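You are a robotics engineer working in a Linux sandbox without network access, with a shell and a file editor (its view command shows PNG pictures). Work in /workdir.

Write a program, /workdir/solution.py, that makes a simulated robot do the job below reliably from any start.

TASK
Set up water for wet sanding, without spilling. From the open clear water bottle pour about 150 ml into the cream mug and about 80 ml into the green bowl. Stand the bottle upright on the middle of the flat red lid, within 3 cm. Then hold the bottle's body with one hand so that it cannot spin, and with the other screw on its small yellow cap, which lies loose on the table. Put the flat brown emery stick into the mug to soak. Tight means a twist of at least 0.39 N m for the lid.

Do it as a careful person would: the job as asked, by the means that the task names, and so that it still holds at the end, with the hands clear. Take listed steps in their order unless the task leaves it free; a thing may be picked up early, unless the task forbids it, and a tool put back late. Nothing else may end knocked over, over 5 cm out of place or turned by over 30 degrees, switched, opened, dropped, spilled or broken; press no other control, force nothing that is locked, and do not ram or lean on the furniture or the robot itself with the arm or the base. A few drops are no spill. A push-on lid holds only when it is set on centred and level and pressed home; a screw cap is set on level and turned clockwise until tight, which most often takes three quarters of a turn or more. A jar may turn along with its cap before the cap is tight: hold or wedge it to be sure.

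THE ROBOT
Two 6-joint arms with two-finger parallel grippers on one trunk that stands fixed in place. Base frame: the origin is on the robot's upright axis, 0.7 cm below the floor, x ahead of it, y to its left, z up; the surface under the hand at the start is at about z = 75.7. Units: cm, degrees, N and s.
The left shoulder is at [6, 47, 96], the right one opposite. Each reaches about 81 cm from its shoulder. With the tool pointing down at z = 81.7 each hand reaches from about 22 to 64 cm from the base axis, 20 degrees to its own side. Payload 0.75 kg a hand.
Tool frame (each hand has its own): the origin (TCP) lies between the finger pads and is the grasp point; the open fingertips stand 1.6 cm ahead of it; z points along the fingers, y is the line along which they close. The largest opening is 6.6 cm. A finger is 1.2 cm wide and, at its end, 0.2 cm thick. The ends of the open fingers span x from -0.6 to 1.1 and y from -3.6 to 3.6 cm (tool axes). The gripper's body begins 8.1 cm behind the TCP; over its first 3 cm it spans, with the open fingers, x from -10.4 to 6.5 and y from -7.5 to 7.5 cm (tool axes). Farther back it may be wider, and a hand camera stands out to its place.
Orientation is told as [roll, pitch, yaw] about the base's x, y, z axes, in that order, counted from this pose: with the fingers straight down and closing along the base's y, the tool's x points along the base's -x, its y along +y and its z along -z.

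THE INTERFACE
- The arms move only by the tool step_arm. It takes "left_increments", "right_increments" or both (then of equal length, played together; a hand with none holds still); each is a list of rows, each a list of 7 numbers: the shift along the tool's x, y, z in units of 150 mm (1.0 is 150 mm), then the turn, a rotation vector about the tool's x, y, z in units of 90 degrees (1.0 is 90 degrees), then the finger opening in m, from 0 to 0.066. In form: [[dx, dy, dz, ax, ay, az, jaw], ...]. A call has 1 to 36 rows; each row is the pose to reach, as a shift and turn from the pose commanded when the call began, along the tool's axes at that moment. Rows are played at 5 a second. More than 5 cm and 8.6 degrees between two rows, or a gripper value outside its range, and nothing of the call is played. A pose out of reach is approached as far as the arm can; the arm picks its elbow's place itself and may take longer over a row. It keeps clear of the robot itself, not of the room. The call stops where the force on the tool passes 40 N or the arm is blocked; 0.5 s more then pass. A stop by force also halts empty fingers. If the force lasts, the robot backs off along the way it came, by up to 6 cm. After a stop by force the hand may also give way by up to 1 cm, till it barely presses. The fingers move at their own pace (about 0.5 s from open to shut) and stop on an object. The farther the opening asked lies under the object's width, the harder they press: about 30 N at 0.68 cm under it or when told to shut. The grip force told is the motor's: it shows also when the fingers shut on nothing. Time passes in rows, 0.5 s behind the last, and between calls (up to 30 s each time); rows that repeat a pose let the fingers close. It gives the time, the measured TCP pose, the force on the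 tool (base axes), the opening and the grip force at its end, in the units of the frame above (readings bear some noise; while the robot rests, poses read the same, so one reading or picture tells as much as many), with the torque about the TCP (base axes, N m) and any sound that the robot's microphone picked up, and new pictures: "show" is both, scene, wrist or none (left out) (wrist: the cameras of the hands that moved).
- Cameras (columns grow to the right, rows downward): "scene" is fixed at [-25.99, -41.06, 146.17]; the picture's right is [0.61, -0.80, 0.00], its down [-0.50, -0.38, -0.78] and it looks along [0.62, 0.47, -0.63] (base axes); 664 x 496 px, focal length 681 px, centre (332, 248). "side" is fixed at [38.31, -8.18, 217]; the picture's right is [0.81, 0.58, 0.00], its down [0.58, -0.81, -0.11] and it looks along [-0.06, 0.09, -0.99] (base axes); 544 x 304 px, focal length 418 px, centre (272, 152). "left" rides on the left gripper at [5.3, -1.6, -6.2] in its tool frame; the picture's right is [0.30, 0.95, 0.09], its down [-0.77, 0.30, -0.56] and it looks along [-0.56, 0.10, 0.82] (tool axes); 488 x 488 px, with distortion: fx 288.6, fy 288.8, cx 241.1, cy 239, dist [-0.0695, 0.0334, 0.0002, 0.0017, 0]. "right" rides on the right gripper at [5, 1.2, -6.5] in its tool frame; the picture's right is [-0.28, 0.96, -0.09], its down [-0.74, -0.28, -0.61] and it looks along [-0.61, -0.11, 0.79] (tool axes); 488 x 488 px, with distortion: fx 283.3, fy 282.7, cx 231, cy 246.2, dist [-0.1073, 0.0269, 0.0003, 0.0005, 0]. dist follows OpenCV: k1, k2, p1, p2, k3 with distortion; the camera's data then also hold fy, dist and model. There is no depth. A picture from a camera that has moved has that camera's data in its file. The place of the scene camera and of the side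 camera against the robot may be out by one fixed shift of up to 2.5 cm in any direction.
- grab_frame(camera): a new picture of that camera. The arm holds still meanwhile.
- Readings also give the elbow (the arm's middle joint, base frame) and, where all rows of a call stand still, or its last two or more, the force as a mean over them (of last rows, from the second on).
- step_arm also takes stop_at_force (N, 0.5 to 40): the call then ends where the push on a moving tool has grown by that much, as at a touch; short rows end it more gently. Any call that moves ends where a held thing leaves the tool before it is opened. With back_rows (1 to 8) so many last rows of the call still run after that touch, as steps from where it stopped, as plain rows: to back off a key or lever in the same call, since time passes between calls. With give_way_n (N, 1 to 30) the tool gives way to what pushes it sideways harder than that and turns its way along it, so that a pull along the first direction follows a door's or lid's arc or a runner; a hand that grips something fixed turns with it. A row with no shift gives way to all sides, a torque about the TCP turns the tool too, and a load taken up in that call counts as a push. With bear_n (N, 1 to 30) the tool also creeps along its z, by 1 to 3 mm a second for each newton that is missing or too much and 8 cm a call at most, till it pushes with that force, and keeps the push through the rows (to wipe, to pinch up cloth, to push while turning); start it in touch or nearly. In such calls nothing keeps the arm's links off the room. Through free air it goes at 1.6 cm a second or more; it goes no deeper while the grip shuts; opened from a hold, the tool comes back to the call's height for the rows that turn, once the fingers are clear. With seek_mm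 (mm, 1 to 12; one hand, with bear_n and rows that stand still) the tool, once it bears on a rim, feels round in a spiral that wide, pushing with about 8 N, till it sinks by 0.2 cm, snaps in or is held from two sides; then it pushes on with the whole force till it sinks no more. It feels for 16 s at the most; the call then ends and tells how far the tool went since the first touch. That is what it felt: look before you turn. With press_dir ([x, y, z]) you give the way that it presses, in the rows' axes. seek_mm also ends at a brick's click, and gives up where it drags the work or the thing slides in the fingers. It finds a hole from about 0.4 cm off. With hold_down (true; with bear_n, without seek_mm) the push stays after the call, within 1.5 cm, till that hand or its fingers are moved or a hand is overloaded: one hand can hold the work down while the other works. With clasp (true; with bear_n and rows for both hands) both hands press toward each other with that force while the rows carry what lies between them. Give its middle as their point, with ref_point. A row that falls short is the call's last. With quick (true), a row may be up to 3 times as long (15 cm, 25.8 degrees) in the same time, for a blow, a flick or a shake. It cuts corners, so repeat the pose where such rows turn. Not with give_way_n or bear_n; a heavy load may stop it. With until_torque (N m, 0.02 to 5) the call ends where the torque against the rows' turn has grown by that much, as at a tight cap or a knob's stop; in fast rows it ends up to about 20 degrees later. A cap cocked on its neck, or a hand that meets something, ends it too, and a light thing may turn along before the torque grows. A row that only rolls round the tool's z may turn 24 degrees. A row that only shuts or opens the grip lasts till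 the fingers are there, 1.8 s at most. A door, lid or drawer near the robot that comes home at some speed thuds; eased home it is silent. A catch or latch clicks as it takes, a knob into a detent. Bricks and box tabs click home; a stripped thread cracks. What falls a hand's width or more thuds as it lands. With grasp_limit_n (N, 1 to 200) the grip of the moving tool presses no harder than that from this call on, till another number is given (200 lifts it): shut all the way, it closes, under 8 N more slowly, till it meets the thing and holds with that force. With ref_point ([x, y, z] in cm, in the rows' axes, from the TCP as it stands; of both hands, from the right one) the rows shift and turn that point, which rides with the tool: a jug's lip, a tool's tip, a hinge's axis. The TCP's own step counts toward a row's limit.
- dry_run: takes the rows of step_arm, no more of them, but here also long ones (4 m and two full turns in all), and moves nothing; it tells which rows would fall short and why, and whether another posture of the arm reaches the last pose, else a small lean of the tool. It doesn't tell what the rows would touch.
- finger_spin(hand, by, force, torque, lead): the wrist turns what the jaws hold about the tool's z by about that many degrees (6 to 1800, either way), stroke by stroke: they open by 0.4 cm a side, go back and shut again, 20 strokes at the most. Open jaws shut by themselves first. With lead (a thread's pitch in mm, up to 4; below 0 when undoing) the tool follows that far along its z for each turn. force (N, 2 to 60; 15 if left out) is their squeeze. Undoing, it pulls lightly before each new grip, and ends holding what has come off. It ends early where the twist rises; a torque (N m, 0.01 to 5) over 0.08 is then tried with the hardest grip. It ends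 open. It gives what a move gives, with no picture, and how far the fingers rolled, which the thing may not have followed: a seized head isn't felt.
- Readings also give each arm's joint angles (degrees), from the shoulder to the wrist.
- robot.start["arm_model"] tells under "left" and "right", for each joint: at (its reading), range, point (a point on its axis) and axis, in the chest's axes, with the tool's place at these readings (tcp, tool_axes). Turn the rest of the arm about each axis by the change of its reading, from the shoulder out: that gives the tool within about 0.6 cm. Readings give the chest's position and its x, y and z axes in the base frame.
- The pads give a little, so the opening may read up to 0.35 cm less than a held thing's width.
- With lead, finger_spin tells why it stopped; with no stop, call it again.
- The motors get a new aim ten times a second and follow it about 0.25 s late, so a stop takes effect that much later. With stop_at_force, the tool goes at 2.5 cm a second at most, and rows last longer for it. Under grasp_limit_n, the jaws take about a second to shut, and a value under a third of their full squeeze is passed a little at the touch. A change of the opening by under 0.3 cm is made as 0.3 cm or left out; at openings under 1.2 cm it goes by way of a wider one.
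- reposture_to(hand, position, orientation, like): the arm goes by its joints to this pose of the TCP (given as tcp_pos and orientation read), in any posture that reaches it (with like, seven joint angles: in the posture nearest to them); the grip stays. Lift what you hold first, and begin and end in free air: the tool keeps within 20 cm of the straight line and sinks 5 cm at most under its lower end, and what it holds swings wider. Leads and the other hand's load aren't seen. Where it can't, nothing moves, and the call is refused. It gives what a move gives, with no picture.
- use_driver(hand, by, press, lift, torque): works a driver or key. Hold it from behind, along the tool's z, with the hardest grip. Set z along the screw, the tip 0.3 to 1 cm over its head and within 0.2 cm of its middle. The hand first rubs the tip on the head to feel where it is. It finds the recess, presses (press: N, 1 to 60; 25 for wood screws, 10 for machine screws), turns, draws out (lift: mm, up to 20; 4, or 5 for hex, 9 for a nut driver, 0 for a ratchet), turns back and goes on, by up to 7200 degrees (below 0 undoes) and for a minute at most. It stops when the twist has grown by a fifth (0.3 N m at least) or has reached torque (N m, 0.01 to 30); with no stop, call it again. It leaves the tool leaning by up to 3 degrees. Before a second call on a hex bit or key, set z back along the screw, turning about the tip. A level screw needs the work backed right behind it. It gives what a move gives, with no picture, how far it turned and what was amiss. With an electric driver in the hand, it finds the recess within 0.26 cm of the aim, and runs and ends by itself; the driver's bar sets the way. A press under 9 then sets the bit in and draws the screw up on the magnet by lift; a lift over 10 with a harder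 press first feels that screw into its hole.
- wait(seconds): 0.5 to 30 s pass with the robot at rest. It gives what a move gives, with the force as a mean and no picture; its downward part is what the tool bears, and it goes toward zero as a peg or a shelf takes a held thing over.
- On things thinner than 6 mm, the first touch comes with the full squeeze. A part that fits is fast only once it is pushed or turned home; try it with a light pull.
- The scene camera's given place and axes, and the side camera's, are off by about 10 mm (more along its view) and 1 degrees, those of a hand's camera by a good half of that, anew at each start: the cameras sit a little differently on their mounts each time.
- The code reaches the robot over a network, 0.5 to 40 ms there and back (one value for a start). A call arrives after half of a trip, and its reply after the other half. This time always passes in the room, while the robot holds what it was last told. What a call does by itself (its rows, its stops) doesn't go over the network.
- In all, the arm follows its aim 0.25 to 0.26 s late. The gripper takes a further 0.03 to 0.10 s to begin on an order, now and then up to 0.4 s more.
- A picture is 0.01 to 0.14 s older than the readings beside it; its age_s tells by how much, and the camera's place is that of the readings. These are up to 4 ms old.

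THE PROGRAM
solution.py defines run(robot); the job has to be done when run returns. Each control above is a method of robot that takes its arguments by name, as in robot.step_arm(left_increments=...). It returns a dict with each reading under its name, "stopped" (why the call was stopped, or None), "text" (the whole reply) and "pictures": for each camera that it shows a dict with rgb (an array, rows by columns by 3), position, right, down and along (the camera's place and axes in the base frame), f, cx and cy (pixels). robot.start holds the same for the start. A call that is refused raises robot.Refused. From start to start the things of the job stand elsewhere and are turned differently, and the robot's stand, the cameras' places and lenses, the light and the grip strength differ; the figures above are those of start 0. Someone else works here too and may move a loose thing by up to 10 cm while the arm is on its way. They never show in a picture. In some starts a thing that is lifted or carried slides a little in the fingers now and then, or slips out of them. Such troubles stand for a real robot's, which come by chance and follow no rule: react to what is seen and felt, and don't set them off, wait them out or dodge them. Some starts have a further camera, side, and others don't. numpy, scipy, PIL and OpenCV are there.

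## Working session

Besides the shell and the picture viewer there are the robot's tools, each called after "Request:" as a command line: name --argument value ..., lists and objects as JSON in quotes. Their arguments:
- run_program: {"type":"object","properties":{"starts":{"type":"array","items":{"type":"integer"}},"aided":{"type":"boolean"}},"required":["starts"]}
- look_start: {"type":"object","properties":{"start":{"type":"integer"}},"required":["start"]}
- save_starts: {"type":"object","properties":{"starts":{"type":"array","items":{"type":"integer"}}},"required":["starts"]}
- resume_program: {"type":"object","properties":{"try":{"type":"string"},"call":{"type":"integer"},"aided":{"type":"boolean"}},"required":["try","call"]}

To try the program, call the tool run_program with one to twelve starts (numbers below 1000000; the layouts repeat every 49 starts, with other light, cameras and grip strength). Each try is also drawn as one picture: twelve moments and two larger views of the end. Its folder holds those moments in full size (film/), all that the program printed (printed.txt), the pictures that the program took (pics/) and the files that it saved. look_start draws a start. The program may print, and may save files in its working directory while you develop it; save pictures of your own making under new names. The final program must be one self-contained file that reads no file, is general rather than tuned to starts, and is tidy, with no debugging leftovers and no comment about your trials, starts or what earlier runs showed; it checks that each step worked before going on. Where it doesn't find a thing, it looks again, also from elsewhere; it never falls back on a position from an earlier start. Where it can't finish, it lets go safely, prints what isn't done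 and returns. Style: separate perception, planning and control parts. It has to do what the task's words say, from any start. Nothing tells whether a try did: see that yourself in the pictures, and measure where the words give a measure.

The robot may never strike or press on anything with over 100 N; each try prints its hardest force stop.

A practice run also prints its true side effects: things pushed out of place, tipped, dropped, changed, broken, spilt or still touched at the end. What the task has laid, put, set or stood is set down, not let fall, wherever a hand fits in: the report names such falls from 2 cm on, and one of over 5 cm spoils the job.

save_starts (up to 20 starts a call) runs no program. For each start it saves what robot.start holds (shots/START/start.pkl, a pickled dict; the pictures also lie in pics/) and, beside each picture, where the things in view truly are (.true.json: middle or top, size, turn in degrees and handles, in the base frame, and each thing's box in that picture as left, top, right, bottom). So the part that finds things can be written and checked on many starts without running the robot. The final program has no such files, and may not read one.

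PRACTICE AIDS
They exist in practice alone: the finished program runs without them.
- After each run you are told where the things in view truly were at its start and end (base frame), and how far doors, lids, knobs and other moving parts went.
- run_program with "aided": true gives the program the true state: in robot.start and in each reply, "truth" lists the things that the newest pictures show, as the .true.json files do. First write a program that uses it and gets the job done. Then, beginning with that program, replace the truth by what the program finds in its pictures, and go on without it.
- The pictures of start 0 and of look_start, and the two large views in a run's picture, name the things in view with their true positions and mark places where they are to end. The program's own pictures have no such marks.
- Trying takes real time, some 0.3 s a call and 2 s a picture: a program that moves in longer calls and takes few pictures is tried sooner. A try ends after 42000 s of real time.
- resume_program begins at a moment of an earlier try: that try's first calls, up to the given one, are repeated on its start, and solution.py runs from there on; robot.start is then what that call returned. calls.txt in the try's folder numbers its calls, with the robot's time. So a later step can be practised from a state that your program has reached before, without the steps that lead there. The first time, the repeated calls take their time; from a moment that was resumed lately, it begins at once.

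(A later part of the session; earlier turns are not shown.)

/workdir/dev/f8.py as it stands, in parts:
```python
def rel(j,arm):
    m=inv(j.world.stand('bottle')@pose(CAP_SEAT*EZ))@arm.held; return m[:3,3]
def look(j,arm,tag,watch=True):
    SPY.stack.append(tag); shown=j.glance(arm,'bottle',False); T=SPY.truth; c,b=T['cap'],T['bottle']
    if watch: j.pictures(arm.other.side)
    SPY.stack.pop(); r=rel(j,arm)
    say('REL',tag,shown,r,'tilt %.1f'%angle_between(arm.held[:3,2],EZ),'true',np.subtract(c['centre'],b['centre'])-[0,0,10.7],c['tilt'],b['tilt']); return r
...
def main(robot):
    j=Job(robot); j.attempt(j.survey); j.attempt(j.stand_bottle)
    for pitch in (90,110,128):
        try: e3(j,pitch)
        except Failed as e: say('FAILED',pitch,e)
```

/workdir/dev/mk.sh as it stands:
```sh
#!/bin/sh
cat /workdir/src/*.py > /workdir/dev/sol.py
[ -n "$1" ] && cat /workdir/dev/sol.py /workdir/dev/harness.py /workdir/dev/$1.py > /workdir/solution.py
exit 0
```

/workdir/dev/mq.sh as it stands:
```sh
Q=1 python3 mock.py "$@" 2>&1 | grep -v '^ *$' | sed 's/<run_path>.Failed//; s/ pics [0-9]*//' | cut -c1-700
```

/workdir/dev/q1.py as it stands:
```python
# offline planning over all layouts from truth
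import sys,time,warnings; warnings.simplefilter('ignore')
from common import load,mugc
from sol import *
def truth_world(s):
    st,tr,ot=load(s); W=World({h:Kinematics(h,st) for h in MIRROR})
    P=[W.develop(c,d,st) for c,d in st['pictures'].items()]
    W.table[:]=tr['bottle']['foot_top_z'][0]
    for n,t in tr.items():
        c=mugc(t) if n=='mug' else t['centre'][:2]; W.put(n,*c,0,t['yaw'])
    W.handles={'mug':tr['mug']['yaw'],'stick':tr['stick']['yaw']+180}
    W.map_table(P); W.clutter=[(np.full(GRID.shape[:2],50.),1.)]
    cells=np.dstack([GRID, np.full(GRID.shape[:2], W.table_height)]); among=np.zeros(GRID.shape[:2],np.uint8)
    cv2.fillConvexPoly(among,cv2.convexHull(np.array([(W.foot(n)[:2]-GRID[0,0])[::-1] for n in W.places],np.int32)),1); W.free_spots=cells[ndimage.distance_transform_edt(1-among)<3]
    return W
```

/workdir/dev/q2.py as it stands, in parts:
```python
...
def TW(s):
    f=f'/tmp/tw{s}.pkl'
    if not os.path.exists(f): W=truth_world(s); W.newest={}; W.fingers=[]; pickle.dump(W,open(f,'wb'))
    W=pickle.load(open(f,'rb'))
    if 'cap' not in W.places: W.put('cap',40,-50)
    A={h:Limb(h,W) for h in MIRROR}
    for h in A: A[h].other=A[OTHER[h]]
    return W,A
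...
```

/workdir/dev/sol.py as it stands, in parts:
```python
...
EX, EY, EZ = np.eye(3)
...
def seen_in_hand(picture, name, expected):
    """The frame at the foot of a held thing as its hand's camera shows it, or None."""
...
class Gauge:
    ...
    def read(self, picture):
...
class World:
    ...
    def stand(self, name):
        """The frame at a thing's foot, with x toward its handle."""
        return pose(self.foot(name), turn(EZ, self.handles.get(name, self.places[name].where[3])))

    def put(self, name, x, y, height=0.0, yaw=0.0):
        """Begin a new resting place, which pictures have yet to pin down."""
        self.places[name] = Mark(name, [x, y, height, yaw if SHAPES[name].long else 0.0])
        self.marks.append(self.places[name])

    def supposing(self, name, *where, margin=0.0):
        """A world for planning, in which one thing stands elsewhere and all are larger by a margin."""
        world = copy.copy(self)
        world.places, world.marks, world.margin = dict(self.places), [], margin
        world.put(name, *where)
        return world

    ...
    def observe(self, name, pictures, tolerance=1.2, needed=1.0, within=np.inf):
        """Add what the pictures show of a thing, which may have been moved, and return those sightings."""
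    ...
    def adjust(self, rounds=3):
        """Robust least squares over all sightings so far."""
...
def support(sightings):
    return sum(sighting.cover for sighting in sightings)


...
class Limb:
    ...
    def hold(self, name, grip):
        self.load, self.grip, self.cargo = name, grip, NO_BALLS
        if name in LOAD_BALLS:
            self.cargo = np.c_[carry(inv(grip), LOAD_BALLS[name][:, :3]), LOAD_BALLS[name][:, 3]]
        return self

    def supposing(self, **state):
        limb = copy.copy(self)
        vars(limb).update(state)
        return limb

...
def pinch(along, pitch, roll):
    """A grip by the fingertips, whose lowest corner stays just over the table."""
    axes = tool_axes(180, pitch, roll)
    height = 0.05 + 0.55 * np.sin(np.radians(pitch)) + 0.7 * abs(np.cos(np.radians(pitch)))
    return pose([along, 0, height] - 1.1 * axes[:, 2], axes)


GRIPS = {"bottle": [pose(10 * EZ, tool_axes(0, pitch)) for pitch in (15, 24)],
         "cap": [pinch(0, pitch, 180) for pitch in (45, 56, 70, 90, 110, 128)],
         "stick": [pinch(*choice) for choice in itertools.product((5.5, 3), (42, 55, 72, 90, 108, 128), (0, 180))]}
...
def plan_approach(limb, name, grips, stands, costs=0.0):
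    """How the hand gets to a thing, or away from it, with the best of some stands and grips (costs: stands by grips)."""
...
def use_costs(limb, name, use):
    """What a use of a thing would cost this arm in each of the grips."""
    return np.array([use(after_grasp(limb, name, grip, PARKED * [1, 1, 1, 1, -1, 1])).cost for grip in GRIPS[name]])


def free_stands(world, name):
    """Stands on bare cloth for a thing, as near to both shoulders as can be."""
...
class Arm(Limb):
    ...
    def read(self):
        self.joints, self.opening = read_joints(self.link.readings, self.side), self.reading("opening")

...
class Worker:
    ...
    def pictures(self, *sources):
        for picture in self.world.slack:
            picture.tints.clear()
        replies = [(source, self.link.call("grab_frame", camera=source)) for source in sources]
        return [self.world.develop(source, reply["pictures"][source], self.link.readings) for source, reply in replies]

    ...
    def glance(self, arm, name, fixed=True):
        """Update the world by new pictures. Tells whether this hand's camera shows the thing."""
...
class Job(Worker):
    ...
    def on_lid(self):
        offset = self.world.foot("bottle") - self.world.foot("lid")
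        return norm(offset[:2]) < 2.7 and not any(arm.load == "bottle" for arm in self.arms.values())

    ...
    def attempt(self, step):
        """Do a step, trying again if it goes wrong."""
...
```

```bash
cd /workdir/dev; for n in 2 5 6 8; do echo == $n; grep -E 'FAILED|view|bring.*cap.*->' /tmp/m/$n/printed.txt | cut -c1-170; done; cat q2.py; cat q3.py
```

```text
== 2
[88 t=177]  bring(cap, ., bottle) -> (right,Plan(1.8 right #13 [ 59.  23.  70.   0.  87. -71.]))  cpu 1.7
[88 t=177] view Plan(0.6 left #303 [ 38.  54.  73. 106.  99.  77.])
[112 t=209] FAILED 90 a move is out of the right arm's reach
[155 t=293]  bring(cap, ., bottle) -> (left,Plan(4.2 left #29 [63. 25. 72.  2. 63. -7.]))  cpu 2.1
[156 t=295] view Plan(0.5 right #114 [ 33.  32. 133. 125.  99. -33.])
[250 t=428]  bring(cap, ., bottle) -> (left,Plan(6.8 left #34 [ 76.  24.  79. -37.  58.  70.]))  cpu 1.8
[251 t=431] view Plan(0.3 right #170 [ 27.  34. 118. 107.  94.  65.])
== 5
[69 t=133]  bring(cap, ., bottle) -> (right,Plan(2.3 right #12 [ 48.  26.  64.   0.  90. -72.]))  
[69 t=133] view Plan(0.4 left #357 [  42.   39.  101.  -47.  -74. -130.])
[129 t=205] FAILED 110 the cap could not be taken in a way that serves
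[129 t=205] FAILED 128 the cap could not be taken in a way that serves
== 6
[87 t=172]  bring(cap, ., bottle) -> (right,Plan(1.4 right #12 [ 59.  16.  79.  -0.  85. -61.]))  cpu 1.6
[87 t=172] view Plan(0.5 left #302 [ 40.  42.  85. 103.  84. 106.])
[172 t=288]  bring(cap, ., bottle) -> (right,Plan(3.5 right #11 [ 51.   9.  91.  18.  70. -64.]))  cpu 1.3
[173 t=291] view Plan(0.5 left #331 [ 41.  54.  77. 111. 100.  22.])
[258 t=407]  bring(cap, ., bottle) -> (right,Plan(6.3 right #12 [ 42.   9.  97.  40.  70. -91.]))  cpu 1.4
[259 t=410] view Plan(0.4 left #302 [ 40.  42.  85. 103.  84. 106.])
== 8
[88 t=166]  bring(cap, ., bottle) -> (right,Plan(2.5 right #13 [ 60.  27.  63.  -0.  90. -70.]))  cpu 1.6
[88 t=166] view Plan(0.3 left #351 [ 33.  34.  97. -86. -83. 130.])
[148 t=237] FAILED 110 the cap could not be taken in a way that serves
[148 t=237] FAILED 128 the cap could not be taken in a way that serves
from q1 import *
import pickle,os
def TW(s):
    f=f'/tmp/tw{s}.pkl'
    if not os.path.exists(f): W=truth_world(s); W.newest={}; W.fingers=[]; pickle.dump(W,open(f,'wb'))
    W=pickle.load(open(f,'rb'))
    if 'cap' not in W.places: W.put('cap',40,-50)
    A={h:Limb(h,W) for h in MIRROR}
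    for h in A: A[h].other=A[OTHER[h]]
    return W,A
def on_lid(W,A):
    p=cheapest(plan_standing(after_grasp(a,'bottle',GRIPS['bottle'][0],PARKED*[1,1,1,1,-1,1])) for a in A.values()); T=p.tools[2]@inv(GRIPS['bottle'][0]); W.put('bottle',*T[:2,3],2.3)
from q2 import *
from multiprocessing import Pool
def one(s):
    W,A=TW(s); o=[]; t=time.process_time(); h=None
    for v in('mug','bowl'):
        use=pouring(A.values(),v)
        if h is None:
            p=plan_taking(list(A.values()),'bottle',use)
            if not p.side: return f'{s} X'
            h=after_grasp(A[p.side],'bottle',GRIPS['bottle'][p.index],p.joints[0])
        d=use(h); c=use_costs(A[OTHER[h.side]],'bottle',use)
        if d.cost>c.min()+7: h=after_grasp(A[OTHER[h.side]],'bottle',GRIPS['bottle'][c.argmin()],PARKED*[1,1,1,1,-1,1]); d=use(h)
        if not d.side: o.append('X'); continue
        tw=POUR_CHOICES[0][d.index]; w=plan_watching(A[OTHER[h.side]],v,tw,h.supposing(joints=d.joints))
        if not w.side: o.append('noview'); continue
        e=(w.tools[0]@W.mount(w.side))[:3,3]-W.foot(v)-BLOCKS[v][3]*EZ
        o.append(f"{h.side[0].upper()}{d.cost:.0f}/{w.cost:.0f} d{norm(e):.0f} e{np.degrees(np.arcsin(e[2]/norm(e))):.0f} a{abs((heading(e)-tw)%360-180):.0f}")
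    return f'{s} '+', '.join(o)
with Pool(2) as P: print(' | '.join(P.map(one,range(49))))
```

```bash
cd /workdir/dev; grep -B8 'FAILED' /tmp/m/2/printed.txt | cut -c1-220; sh mq.sh '[1,3,4,7]';  for n in 1 3 4 7; do echo == $n; grep -E 'FAILED|bring.*cap.*->' /tmp/m/$n/printed.txt | cut -c1-170; done
```

```text
[106 t=204] r line([ 34.1  -0.7 101.3]) -> None err=[-0.03 -0.02  0.4 ] [ 0.4 -0.2 -0. ] q=[ 58.  43.  33.   0. 104. -71.] F=[0, 0, 0] jaw=3.0 15 
[107 t=204]   glance(right, bottle, False) -> True lid [-0.2  0.1  0.4] sc8si10ri6; bowl [-0.3  0.2  0.4] sc10si10; mug [-0.2  0.   0.4] sc9si10ri7; cap [  9.9  -4.7 -23.9] ; bottle [ 9.3 12.3 -1.9] ri7; stick [-0.2  0.2
[108 t=204] REL hover True [-5.5  -6.63  3.63] tilt 0.6 true [ 3.96  5.55 11.34] 1 0
[109 t=207] r line([34.1 -0.7 99.9]) -> None err=[0.02 0.01 0.17] [ 0.2 -0.2  0. ] q=[ 58.  42.  38.   0. 100. -71.] F=[0, 0, 0] jaw=3.0 15 
[110 t=207]   glance(right, bottle, False) -> False lid [-0.2  0.1  0.4] sc8si10ri6; bowl [-0.3  0.2  0.4] sc10si10; mug [-0.2  0.   0.4] sc9si10ri7; cap [  9.9  -4.7 -22.3] ; bottle [ 9.3 12.3 -1.9] ; stick [-0.2  0.2  
[111 t=208] REL dab False [-5.47 -6.62  1.98] tilt 0.2 true [4.   5.55 9.66] 0 0
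[112 t=209] r line([ 34.1  -0.7 101. ]) -> None err=[ 0.02  0.04 -0.33] [-0.3  0.2  0. ] q=[ 58.  43.  35.  -0. 102. -71.] F=[0, 0, 0] jaw=3.0 15 
[112 t=209] r line([ 37.4   3.4 102. ]) RAISED Failed("a move is out of the right arm's reach")
[112 t=209] FAILED 90 a move is out of the right arm's reach
1 sim 493 cpu 26 ml 0/0/0 lid 0.1  
3 sim 251 cpu 15 ml 0/0/0 lid 0.2  
4 sim 406 cpu 20 ml 0/0/0 lid 0.2  
7 sim 207 cpu 13 ml 0/0/0 lid 0.7  
== 1
[87 t=161]  bring(cap, ., bottle) -> (right,Plan(1.5 right #34 [62. 21. 74. -0. 85. 82.]))  cpu 1.6
[172 t=277]  bring(cap, ., bottle) -> (right,Plan(3.7 right #9 [ 57.  10.  93.  12.  61. -37.]))  cpu 1.5
[260 t=415]  bring(cap, ., bottle) -> (left,Plan(6.8 left #26 [ 59.  23.  79.  31.  52. -55.]))  cpu 1.8
== 3
[90 t=181]  bring(cap, ., bottle) -> (right,Plan(1.9 right #35 [63. 21. 71. -0. 87. 73.]))  cpu 1.7
[150 t=251] FAILED 110 the cap could not be taken in a way that serves
[150 t=251] FAILED 128 the cap could not be taken in a way that serves
== 4
[73 t=147]  bring(cap, ., bottle) -> (left,Plan(10.3 left #0 [ 64.  46.  29.   0. 105.  64.]))  
[75 t=153] FAILED 90 a move is out of the left arm's reach
[101 t=202]  bring(cap, ., bottle) -> (left,Plan(4.8 left #30 [64. 24. 69. -2. 67.  5.]))  cpu 1.3
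[188 t=330]  bring(cap, ., bottle) -> (left,Plan(6.8 left #26 [ 54.  19.  82.  33.  55. -60.]))  cpu 1.5
== 7
[69 t=133]  bring(cap, ., bottle) -> (left,Plan(7.7 left #6 [ 66.  43.  36.  -0. 101. 126.]))  
[129 t=207] FAILED 110 the cap could not be taken in a way that serves
[129 t=207] FAILED 128 the cap could not be taken in a way that serves
```

```bash
cd /workdir/dev; grep -B6 'FAILED 110' /tmp/m/3/printed.txt | cut -c1-200; cat > q4.py <<'EOF'
from q2 import *
import sol
from multiprocessing import Pool
def one(s):
    W,A=TW(s); on_lid(W,A); GRIPS['cap']=[pinch(0,p,180) for p in (90,100,110,120,130)]
    o=[]
    for a in A.values():
        u=use_costs(a,'cap',plan_capping)
        g=[plan_approach(a.supposing(load='cap'),'cap',[g],[W.stand('cap')]).cost for g in GRIPS['cap']]
        f=lambda v:' '.join('%2.0f'%x if x<99 else ' -' for x in v)
        o.append(f"{a.side[0]} take {f(g)} use {f(u)}")
    return f'{s:2d} '+' | '.join(o)+f' stands {len(free_stands(W,"cap"))}'
with Pool(2) as P: print('\n'.join(P.map(one,range(49))))
EOF
python3 q4.py
```

```text
[149 t=250] r line([ 27.2  -5.3 102.4]) -> None err=[-0.01 -0.02 -0.14] [-0.2  0.1 -0. ] q=[63. 22. 68. -0. 91. 73.] F=[0, 0, 0] jaw=3.0 15 
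[150 t=251] r line([ 27.   -5.5 102.8], [ 30.8  -6.4 104.3]) -> None err=[-0.01  0.01  0.13] [ 0.2 -0.  -0. ] q=[58. 17. 72.  1. 82. 68.] F=[0, 0, 0] jaw=3.0 15 
[150 t=251]  bring(cap, ., bottle)
[150 t=251]   take(cap, .)
[150 t=251]   take(cap, .) RAISED Failed('the cap could not be taken in a way that serves')
[150 t=251]  bring(cap, ., bottle) RAISED Failed('the cap could not be taken in a way that serves')
[150 t=251] FAILED 110 the cap could not be taken in a way that serves
 0 l take  8  7  5  5  6 use  -  -  -  9  9 | r take  - 11 13  -  - use  2  3  4  6  8 stands 24
 1 l take  8  7  7  9  9 use  - 11  6  6  8 | r take  - 13  -  -  - use  2  3  4  6  7 stands 23
 2 l take  7  6  5  5  6 use  -  -  8  6  7 | r take  - 11 13  -  - use  2  3  4  6  7 stands 24
 3 l take  9  9  9  -  - use  -  -  6  6  8 | r take  - 13  -  -  - use  2  3  5  6  8 stands 16
 4 l take  7  6  5  5  6 use  -  8  5  6  8 | r take  - 17  -  -  - use  4  4  4  6  7 stands 24
 5 l take 12  9  6  5  6 use  -  -  -  - 11 | r take 13 17  -  -  - use  3  3  5  6  8 stands 24
 6 l take  7  7  5  5  6 use  -  - 14  8  8 | r take  - 12 14  -  - use  2  3  4  5  7 stands 24
 7 l take  7  7  5  5  6 use  8  6  5  6  8 | r take  -  -  -  -  - use  3  4  5  6  8 stands 16
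 8 l take  9  8  6  5  6 use  - 11  6  6  7 | r take  -  -  -  -  - use  3  4  5  6  8 stands 24
 9 l take  8  8  5  5  7 use  7  6  5  6  8 | r take  -  -  -  -  - use  3  4  5  6  8 stands 20
10 l take  6  5  5  5  6 use  2  3  4  6  8 | r take  -  -  -  -  - use  -  -  -  -  - stands 24
11 l take 10  9  -  -  - use 10  7  5  6  7 | r take  -  -  -  -  - use  4  4  4  6  7 stands 14
12 l take  -  -  -  -  - use  -  -  -  -  - | r take  6  6  5  5  6 use  2  3  4  6  8 stands 10
13 l take  7  7  5  5  6 use  -  7  5  6  7 | r take  -  -  -  -  - use  3  3  5  6  8 stands 24
14 l take 10 11  -  -  - use  3  4  4  6  8 | r take  -  -  -  -  - use  6  5  4  6  7 stands 16
15 l take  - 11  -  -  - use  -  9  6  6  8 | r take  -  -  -  -  - use  3  3  4  6  8 stands 9
16 l take 10  9  7  5  6 use  5  4  4  6  7 | r take  -  -  -  -  - use  - 11  6  6  8 stands 13
17 l take  9  7  6  5  6 use  5  5  5  6  8 | r take  -  -  -  -  - use 11  7  5  5  7 stands 24
18 l take  6  6  5  5  6 use 11  7  5  5  7 | r take  -  -  -  -  - use  3  3  4  5  7 stands 24
19 l take  7  7  8  - 11 use  3  4  4  6  8 | r take  -  -  -  -  - use  -  -  -  -  - stands 22
20 l take  8  7  6  5  6 use  - 10  6  6  7 | r take  -  -  -  -  - use  2  3  4  6  7 stands 23
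21 l take  6  6  5  5  6 use  -  8  6  6  8 | r take  -  -  -  -  - use  4  4  5  6  8 stands 24
22 l take  9  8  6  6  6 use  -  -  8  7  8 | r take  -  -  -  -  - use  7  5  4  6  7 stands 20
23 l take  -  - 13  -  - use  -  -  7  6  8 | r take  -  -  -  -  - use  2  3  4  6  8 stands 12
24 l take  8  7  5  5  6 use 10  7  5  6  8 | r take  -  -  -  -  - use  2  3  4  6  8 stands 24
25 l take  9  7  6  5  6 use  - 10  6  6  8 | r take  -  -  -  -  - use  2  3  4  6  7 stands 24
26 l take  8  7  5  5  6 use  -  -  6  6  8 | r take  -  -  -  -  - use  2  3  4  6  8 stands 24
27 l take  7  6  5  6 11 use  -  -  - 11  9 | r take  8  7  6  -  - use  3  3  4  6  7 stands 17
28 l take  8  6  5  5  6 use  -  -  - 11  9 | r take  - 10 10 13  - use  2  3  4  6  7 stands 21
29 l take  8  9  -  -  - use  - 12  6  6  8 | r take  - 12  -  -  - use  2  3  4  6  8 stands 13
30 l take  8  9  8  9 11 use  -  -  9  7  7 | r take  -  - 17  -  - use  2  3  4  6  7 stands 15
31 l take  8  8  7  -  - use  -  -  7  6  8 | r take  -  -  -  -  - use  3  3  4  6  7 stands 16
32 l take  9  7  6  5  6 use  5  4  4  6  7 | r take  -  -  -  -  - use  3  3  4  5  7 stands 24
33 l take  8  8  9  -  - use  -  -  6  6  7 | r take  - 11  -  -  - use  2  3  5  6  8 stands 15
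34 l take  7  8  9  8  8 use  -  - 11  7  7 | r take  - 11 14 14  - use  2  3  4  6  8 stands 12
35 l take  8  7  5  5  6 use  -  -  9  7  8 | r take  - 12  -  -  - use  2  3  4  6  8 stands 24
36 l take  8  8  7  9  - use  -  7  5  6  7 | r take  -  -  -  -  - use  3  4  5  6  8 stands 12
37 l take 11  8  8  -  - use  -  -  8  7  8 | r take  -  -  -  -  - use  2  3  4  6  8 stands 16
38 l take  7  7  5  5  6 use  2  3  4  6  8 | r take  -  -  -  -  - use  -  -  -  -  - stands 23
39 l take  7  6  5  5  7 use  -  9  6  6  8 | r take  - 15  -  -  - use  3  3  4  6  8 stands 24
40 l take  8  7  5  5  7 use  -  -  9  7  7 | r take  - 14 18  -  - use  2  3  5  6  8 stands 23
41 l take  6  5  5  5  6 use 10  7  5  6  8 | r take  -  -  -  -  - use  3  3  4  5  7 stands 24
42 l take  8  9  7  - 10 use  -  -  6  6  7 | r take  -  -  -  -  - use  3  3  4  6  8 stands 16
43 l take  8  8  5  5  6 use  -  -  9  6  7 | r take  - 19  -  -  - use  2  3  5  6  8 stands 24
44 l take  6  6  5  5  6 use  -  - 12  7  8 | r take  -  9  9  -  - use  2  3  4  6  8 stands 20
45 l take 10  8  -  - 10 use  -  8  6  6  8 | r take  -  -  -  -  - use  2  3  4  6  8 stands 24
46 l take  7  7  5  5  6 use  9  6  5  6  8 | r take  -  -  -  -  - use  3  3  4  5  7 stands 22
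47 l take  7  6  5  5  6 use  - 10  6  6  8 | r take  - 12  -  -  - use  3  3  5  6  8 stands 24
48 l take  7  6  5  5  6 use  -  - 12  7  8 | r take  - 11 12  -  - use  2  3  5  6  8 stands 19
```

```bash
cd /workdir/dev; python3 - <<'EOF'
s=open('f8.py').read()
s=s.replace("""SPY.stack.append(tag); shown=j.glance(arm,'bottle',False); T=SPY.truth; c,b=T['cap'],T['bottle']""",
"""SPY.stack.append(tag); W=j.world; P=j.pictures(arm.side); seen=seen_in_hand(P[0],'cap',arm.held)
    if seen is not None: arm.hold('cap',inv(seen)@arm.tool)
    r0=rel(j,arm); W.put('bottle',*W.places['bottle'].where); f=W.observe('bottle',P,needed=0); W.adjust(); shown=(seen is not None,round(support(f),2),r0)
    T=SPY.truth; c,b=T['cap'],T['bottle']""")
s=s.replace("(90,110,128)","(110,90,125)").replace("1.7*EZ","1.5*EZ")
s=s.replace("j=Job(robot); j.attempt(j.survey)","GRIPS['cap']=[pinch(0,p,180) for p in (45,56,70,90,110,125)]; j=Job(robot); j.attempt(j.survey)")
open('f8.py','w').write(s)
EOF
sh mk.sh f8; sh mq.sh '[1,2,4,6]';  for n in 1 2 4 6; do echo == $n; grep -E 'FAILED|bring.*cap.*->' /tmp/m/$n/printed.txt | cut -c1-170; done; grep REL /tmp/m/2/printed.txt | head -8; cp sol.py sol028.py
```

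```text
1 sim 450 cpu 20 ml 0/0/0 lid 0.1  
2 sim 469 cpu 19 ml 0/0/0 lid 0.1  
4 sim 283 cpu 13 ml 0/0/0 lid 0.2 reach 
6 sim 471 cpu 20 ml 0/0/0 lid 0.0  
== 1
[74 t=140]  bring(cap, ., bottle) -> (left,Plan(5.9 left #29 [67. 29. 63.  1. 68. -3.]))  
[158 t=262]  bring(cap, ., bottle) -> (right,Plan(1.6 right #35 [62. 21. 74. -0. 85. 72.]))  cpu 1.1
[243 t=378]  bring(cap, ., bottle) -> (right,Plan(6.1 right #11 [  49.    9.   98. -144.  -59.  104.]))  cpu 1.4
== 2
[75 t=152]  bring(cap, ., bottle) -> (left,Plan(7.3 left #29 [65. 33. 55.  2. 72. -5.]))  
[160 t=278]  bring(cap, ., bottle) -> (right,Plan(1.7 right #35 [59. 23. 70. -0. 87. 69.]))  cpu 1.0
[245 t=395]  bring(cap, ., bottle) -> (right,Plan(6.2 right #11 [  46.   11.   94. -145.  -63.  102.]))  cpu 1.3
== 4
[76 t=149]  bring(cap, ., bottle) -> (left,Plan(4.7 left #29 [62. 24. 69.  3. 67. -8.]))  
[159 t=268]  bring(cap, ., bottle) -> (left,Plan(10.3 left #22 [ 64.  46.  28.   0. 106. -76.]))  cpu 1.2
[168 t=283] FAILED 90 a move is out of the left arm's reach
[168 t=283] FAILED 125 the cap could not be taken in a way that serves
== 6
[75 t=154]  bring(cap, ., bottle) -> (right,Plan(3.5 right #32 [ 68.  20.  75. -19.  91. 109.]))  
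[161 t=274]  bring(cap, ., bottle) -> (right,Plan(1.5 right #0 [59. 17. 79.  0. 85. 59.]))  
[248 t=396]  bring(cap, ., bottle) -> (left,Plan(7.3 left #29 [67. 26. 70.  2. 49. -3.]))  cpu 1.4
[81 t=167] REL hover (True, np.float64(0.86), array([0.  , 0.01, 1.42])) [-0.05 -0.09  1.34] tilt 0.3 true [-0.06 -0.08 11.34] 0 0
[84 t=171] REL dab (True, np.float64(0.62), array([-0.05, -0.09, -0.  ])) [-0.06 -0.12 -0.01] tilt 0.6 true [-0.06 -0.11 10.  ] 0 0
[88 t=176] REL hover (True, np.float64(0.69), array([-0.01, -0.08,  0.78])) [-0.   -0.04  0.8 ] tilt 0.2 true [-0.01 -0.03 10.71] 0 0
[91 t=178] REL dab (True, np.float64(0.66), array([-0.06,  0.1 ,  0.11])) [-0.07  0.09  0.06] tilt 0.3 true [-0.02  0.01 10.  ] 0 0
[96 t=183] REL hover (True, np.float64(0.9), array([-0.02, -0.02,  1.36])) [-0.01 -0.02  1.37] tilt 0.4 true [-0.03  0.   11.42] 0 0
[99 t=187] REL dab (True, np.float64(0.55), array([-0.11,  0.18,  0.12])) [-0.11  0.19  0.12] tilt 0.4 true [-0.02  0.01 10.  ] 0 0
[103 t=192] REL hover (True, np.float64(0.83), array([0.16, 0.09, 0.73])) [0.15 0.05 0.77] tilt 0.3 true [ 0.14  0.06 10.76] 0 0
[106 t=195] REL dab (True, np.float64(0.55), array([ 0.14,  0.1 , -0.01])) [0.12 0.09 0.01] tilt 0.3 true [ 0.13  0.08 10.  ] 0 0
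```

Request:
run_program --starts '[1,2,4,6]' --aided true

```text
start 1: the program ran to its end; ended at 361 s after 218 calls; force stops 0; side effects: water bottle/cap is still touched; picture: runs/028_start1/film.png
truly, at the start (base frame, cm): water bottle middle [40.0, 5.5, 84.9], turned -105.0 degrees; mug middle [23.7, 19.5, 79.0], turned 159.0 degrees; bowl middle [45.5, -18.0, 76.5], turned 23.0 degrees; lid middle [27.9, -5.9, 76.1], turned 97.0 degrees; emery stick middle [27.9, -26.4, 74.7], turned 9.0 degrees; lid middle [27.6, 6.4, 74.9], turned 84.0 degrees; cord lock button middle [51.0, 11.7, 74.8], slid to -0.0 (shut 0.0, open 0.4); cord lock middle [51.9, 12.5, 74.8], turned 43.0 degrees; springless cord lock middle [48.3, 25.5, 74.8], turned 67.0 degrees; cord lock button middle [50.3, 22.1, 74.8], slid to -0.0 (shut 0.0, open 0.4); blocked cord lock middle [52.3, 15.9, 74.8], turned 152.0 degrees; blocked cord lock middle [51.1, 21.3, 74.8], turned -135.0 degrees; cord lock button middle [51.8, 19.4, 74.8], slid to -0.0 (shut 0.0, open 0.4); cord lock button middle [52.8, 16.9, 74.8], slid to -0.0 (shut 0.0, open 0.4)
truly, at the end (base frame, cm): water bottle middle [27.7, -5.8, 87.1], turned -131.0 degrees; mug middle [23.7, 19.5, 79.0], turned 159.0 degrees; bowl middle [45.5, -18.0, 76.5], turned 23.0 degrees; lid middle [28.0, -5.9, 76.0], turned 97.0 degrees; emery stick middle [27.9, -26.4, 74.7], turned 9.0 degrees; lid middle [31.6, -5.4, 101.6], turned 49.0 degrees; cord lock button middle [51.0, 11.7, 74.8], slid to -0.0 (shut 0.0, open 0.4); cord lock middle [51.9, 12.5, 74.8], turned 43.0 degrees; blocked cord lock middle [52.3, 15.9, 74.8], turned 152.0 degrees; cord lock button middle [52.8, 16.9, 74.8],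 slid to -0.0 (shut 0.0, open 0.4); cord lock button middle [51.8, 19.4, 74.8], slid to -0.0 (shut 0.0, open 0.4); cord lock button middle [55.1, 15.2, 74.8], slid to -0.0 (shut 0.0, open 0.4); cord lock middle [52.8, 18.8, 74.8], turned -120.0 degrees; cord lock middle [56.2, 15.3, 74.8], turned -85.0 degrees; cord lock middle [59.8, 12.3, 74.8], turned -38.0 degrees; bowl middle [61.8, -9.4, 76.5], turned 93.0 degrees
truly, parts that move: cord lock button slides from 0 (shut) to 4 (open) mm: -0 at the start, -0 to -0 on the way, -0 at the end
                                                                                                                                                                                                                                                                                                                                                                                                                                                                                                                                                                                                                                                                                                                                                                                                                                                                                                                                                                                                                                                                                                                                                                                                                                                                                                                                                                                                                                                                                                                                                                                                                                                                                                                                                                                                                                                                                                                      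                                                                                                                                                                                                                                                                                                                                                                                                                                                                                                                                                                                      ["218 bring(cap, ., bottle)('the cap could not be taken in a way that serves')"] [0, 0]

start 2: the program ran to its end; ended at 389 s after 237 calls; force stops 0; side effects: water bottle/cap is still touched; picture: runs/028_start2/film.png
truly, at the start (base frame, cm): water bottle middle [41.4, -6.9, 85.9], turned -98.0 degrees; mug middle [44.8, 19.9, 80.0], turned -76.0 degrees; bowl middle [51.8, -24.5, 77.5], turned -71.0 degrees; lid middle [30.3, -6.6, 77.1], turned 92.0 degrees; emery stick middle [32.2, -22.9, 75.7], turned -138.0 degrees; lid middle [30.8, 5.6, 75.9], turned 55.0 degrees; cord lock button middle [54.4, 10.5, 75.8], slid to -0.0 (shut 0.0, open 0.4); cord lock middle [55.2, 11.3, 75.8], turned 43.0 degrees; blocked cord lock middle [55.6, 14.7, 75.8], turned 152.0 degrees; cord lock button middle [53.7, 20.9, 75.8], slid to -0.0 (shut 0.0, open 0.4); springless cord lock middle [51.7, 24.4, 75.8], turned 67.0 degrees; cord lock button middle [55.1, 18.2, 75.8], slid to -0.0 (shut 0.0, open 0.4); blocked cord lock middle [54.5, 20.1, 75.8], turned -135.0 degrees; cord lock middle [56.1, 17.6, 75.8], turned -120.0 degrees
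truly, at the end (base frame, cm): water bottle middle [30.0, -7.2, 88.2], turned -71.0 degrees; mug middle [44.8, 19.9, 80.0], turned -76.0 degrees; bowl middle [51.8, -24.5, 77.5], turned -71.0 degrees; lid middle [30.3, -6.6, 77.1], turned 92.0 degrees; emery stick middle [32.2, -22.9, 75.7], turned -138.0 degrees; lid middle [33.7, -7.8, 103.0], turned 90.0 degrees; cord lock button middle [54.4, 10.5, 75.8], slid to -0.0 (shut 0.0, open 0.4); cord lock middle [55.2, 11.3, 75.8], turned 43.0 degrees; bowl middle [65.0, -10.7, 77.5], turned 92.0 degrees; blocked cord lock middle [55.6, 14.7, 75.8], turned 152.0 degrees; cord lock button middle [55.1, 18.2, 75.8], slid to -0.0 (shut 0.0, open 0.4); springless cord lock middle [62.5, 7.9, 75.8], turned -46.0 degrees; cord lock button middle [53.7, 20.9, 75.8], slid to -0.0 (shut 0.0, open 0.4); cord lock button middle [58.4, 14.0, 75.8], slid to -0.0 (shut 0.0, open 0.4); blocked cord lock middle [54.5, 20.1, 75.8], turned -135.0 degrees; cord lock middle [66.1, -0.3, 75.8], turned -176.0 degrees
truly, parts that move: cord lock button slides from 0 (shut) to 4 (open) mm: -0 at the start, -0 to -0 on the way, -0 at the end
                                                                                                                                                                                                                                                                                                                                                                                                                                                                                                                                                                                                                                                                                                                                                                                                                                                                                                                                                                                                                                                                                                                                                                                                                                                     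                                                                                                                                                                                                                                                                                                                                                                                                                                                                                                                                                                                                                                                                                                                                                                                                                                                                                                                                                                                                                                                                                                                                                                                                                                                       ["237 bring(cap, ., bottle)('the cap could not be taken in a way that serves')"] [0, 0]

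start 4: the program ran to its end; ended at 359 s after 221 calls; force stops 0; side effects: water bottle/cap is still touched; picture: runs/028_start4/film.png
truly, at the start (base frame, cm): water bottle middle [42.3, 2.0, 86.3], turned -45.0 degrees; mug middle [33.8, 29.3, 80.4], turned -116.0 degrees; bowl middle [50.4, -13.6, 77.9], turned -102.0 degrees; lid middle [30.6, -2.0, 77.5], turned 103.0 degrees; emery stick middle [36.5, -20.4, 76.2], turned -57.0 degrees; lid middle [31.3, 9.8, 76.3], turned 129.0 degrees; cord lock button middle [53.2, 16.8, 76.2], slid to -0.0 (shut 0.0, open 0.4); cord lock middle [54.0, 17.7, 76.2], turned 47.0 degrees; springless cord lock middle [49.6, 30.5, 76.2], turned 71.0 degrees; cord lock button middle [51.8, 27.2, 76.2], slid to -0.0 (shut 0.0, open 0.4); blocked cord lock middle [54.2, 21.1, 76.2], turned 156.0 degrees; blocked cord lock middle [52.7, 26.4, 76.2], turned -131.0 degrees; cord lock button middle [53.5, 24.6, 76.2], slid to -0.0 (shut 0.0, open 0.4); cord lock middle [54.5, 24.1, 76.2], turned -116.0 degrees; cord lock button middle [57.0, 20.6, 76.2], slid to -0.0 (shut 0.0, open 0.4); cord lock button middle [55.8, 28.5, 76.2], slid to -0.0 (shut 0.0, open 0.4)
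truly, at the end (base frame, cm): water bottle middle [30.2, -2.6, 88.6], turned -62.0 degrees; mug middle [33.8, 29.3, 80.4], turned -116.0 degrees; bowl middle [50.4, -13.6, 77.9], turned -102.0 degrees; lid middle [30.6, -2.0, 77.5], turned 103.0 degrees; emery stick middle [36.5, -20.4, 76.2], turned -57.0 degrees; lid middle [34.1, -3.4, 102.4], turned -171.0 degrees; cord lock middle [54.0, 17.7, 76.2], turned 47.0 degrees; blocked cord lock middle [54.2, 21.1, 76.2], turned 156.0 degrees; cord lock button middle [60.8, 14.0, 76.2], slid to -0.0 (shut 0.0, open 0.4); cord lock middle [54.5, 24.1, 76.2], turned -116.0 degrees; blocked cord lock middle [52.7, 26.4, 76.2], turned -131.0 degrees; cord lock middle [58.2, 20.8, 76.2], turned -82.0 degrees; springless cord lock middle [61.5, 14.8, 76.2], turned -42.0 degrees; cord lock button middle [61.3, 17.0, 76.2], slid to -0.0 (shut 0.0, open 0.4); springless cord lock middle [49.6, 30.5, 76.2], turned 71.0 degrees; cord lock middle [61.9, 18.0, 76.2], turned -35.0 degrees
truly, parts that move: cord lock button slides from 0 (shut) to 4 (open) mm: -0 at the start, -0 to -0 on the way, -0 at the end
                                                                                                                                                                                                                                                                                                                                                                                                                                                                                                                                                                                                                                                                                                                                                                                                                                                                                                                                                                                                                                                                                                                                                                                                                                                                         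                                                                                                                                                                                                                                                                                                                                                                                                                                                                                                                                                                                                                                                                                                                                                                                                                                                                                                                                                                                                                                                                                                                                                                                                                                   ["221 bring(cap, ., bottle)('the cap could not be taken in a way that serves')"] [0, 0]

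start 6: the program ran to its end; ended at 508 s after 294 calls; force stops 4, the hardest at 51 N; side effects: water bottle/cap is still touched; picture: runs/028_start6/film.png
truly, at the start (base frame, cm): water bottle middle [44.8, 0.8, 86.2], turned -146.0 degrees; mug middle [33.3, 19.8, 80.3], turned -156.0 degrees; bowl middle [49.2, -15.4, 77.8], turned 179.0 degrees; lid middle [28.8, -9.2, 77.4], turned 89.0 degrees; emery stick middle [27.1, -26.9, 76.1], turned 154.0 degrees; lid middle [30.7, 2.4, 76.2], turned 40.0 degrees; springless cord lock middle [51.9, 20.6, 76.1], turned 64.0 degrees; cord lock button middle [53.8, 6.6, 76.1], slid to -0.0 (shut 0.0, open 0.4); cord lock button middle [53.7, 17.0, 76.1], slid to -0.0 (shut 0.0, open 0.4); cord lock button middle [52.4, 21.6, 76.1], slid to -0.0 (shut 0.0, open 0.4); cord lock middle [54.7, 7.3, 76.1], turned 40.0 degrees; blocked cord lock middle [54.4, 16.1, 76.1], turned -139.0 degrees; blocked cord lock middle [55.3, 10.7, 76.1], turned 149.0 degrees; cord lock button middle [55.0, 14.2, 76.1], slid to -0.0 (shut 0.0, open 0.4); cord lock button middle [55.8, 11.6, 76.1], slid to -0.0 (shut 0.0, open 0.4); cord lock middle [55.9, 13.6, 76.1], turned -124.0 degrees
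truly, at the end (base frame, cm): water bottle middle [28.4, -8.9, 88.5], turned 170.0 degrees; mug middle [33.3, 19.8, 80.3], turned -156.0 degrees; bowl middle [49.2, -15.4, 77.8], turned 179.0 degrees; lid middle [28.8, -9.2, 77.4], turned 89.0 degrees; emery stick middle [27.1, -26.9, 76.1], turned 154.0 degrees; lid middle [12.2, 0.5, 100.5], turned 121.0 degrees
truly, parts that move: cord lock button slides from 0 (shut) to 4 (open) mm: -0 at the start, -0 to -0 on the way, -0 at the end
                                                                                                                                                                                                                                                                                                                                                                                                                                                                                                                                                                                                                                                                                                                                                                                                                                                                                                                                                                                                                                                                                                                                                                                                                                                                                                                                                                                                                                                                                                                                                                                                                                                                                                                                                                                                                                                                                                                                                                         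                                                                                                                                                                                                                                                                                                                                                                                         ["160 bring(cap, ., bottle)('the cap could not be brought to the bottle')", "165 bring(cap, ., bottle)('the right arm is held up on its way')", "294 bring(cap, ., bottle)('the cap could not be brought to the bottle')"] [0, 0]
```

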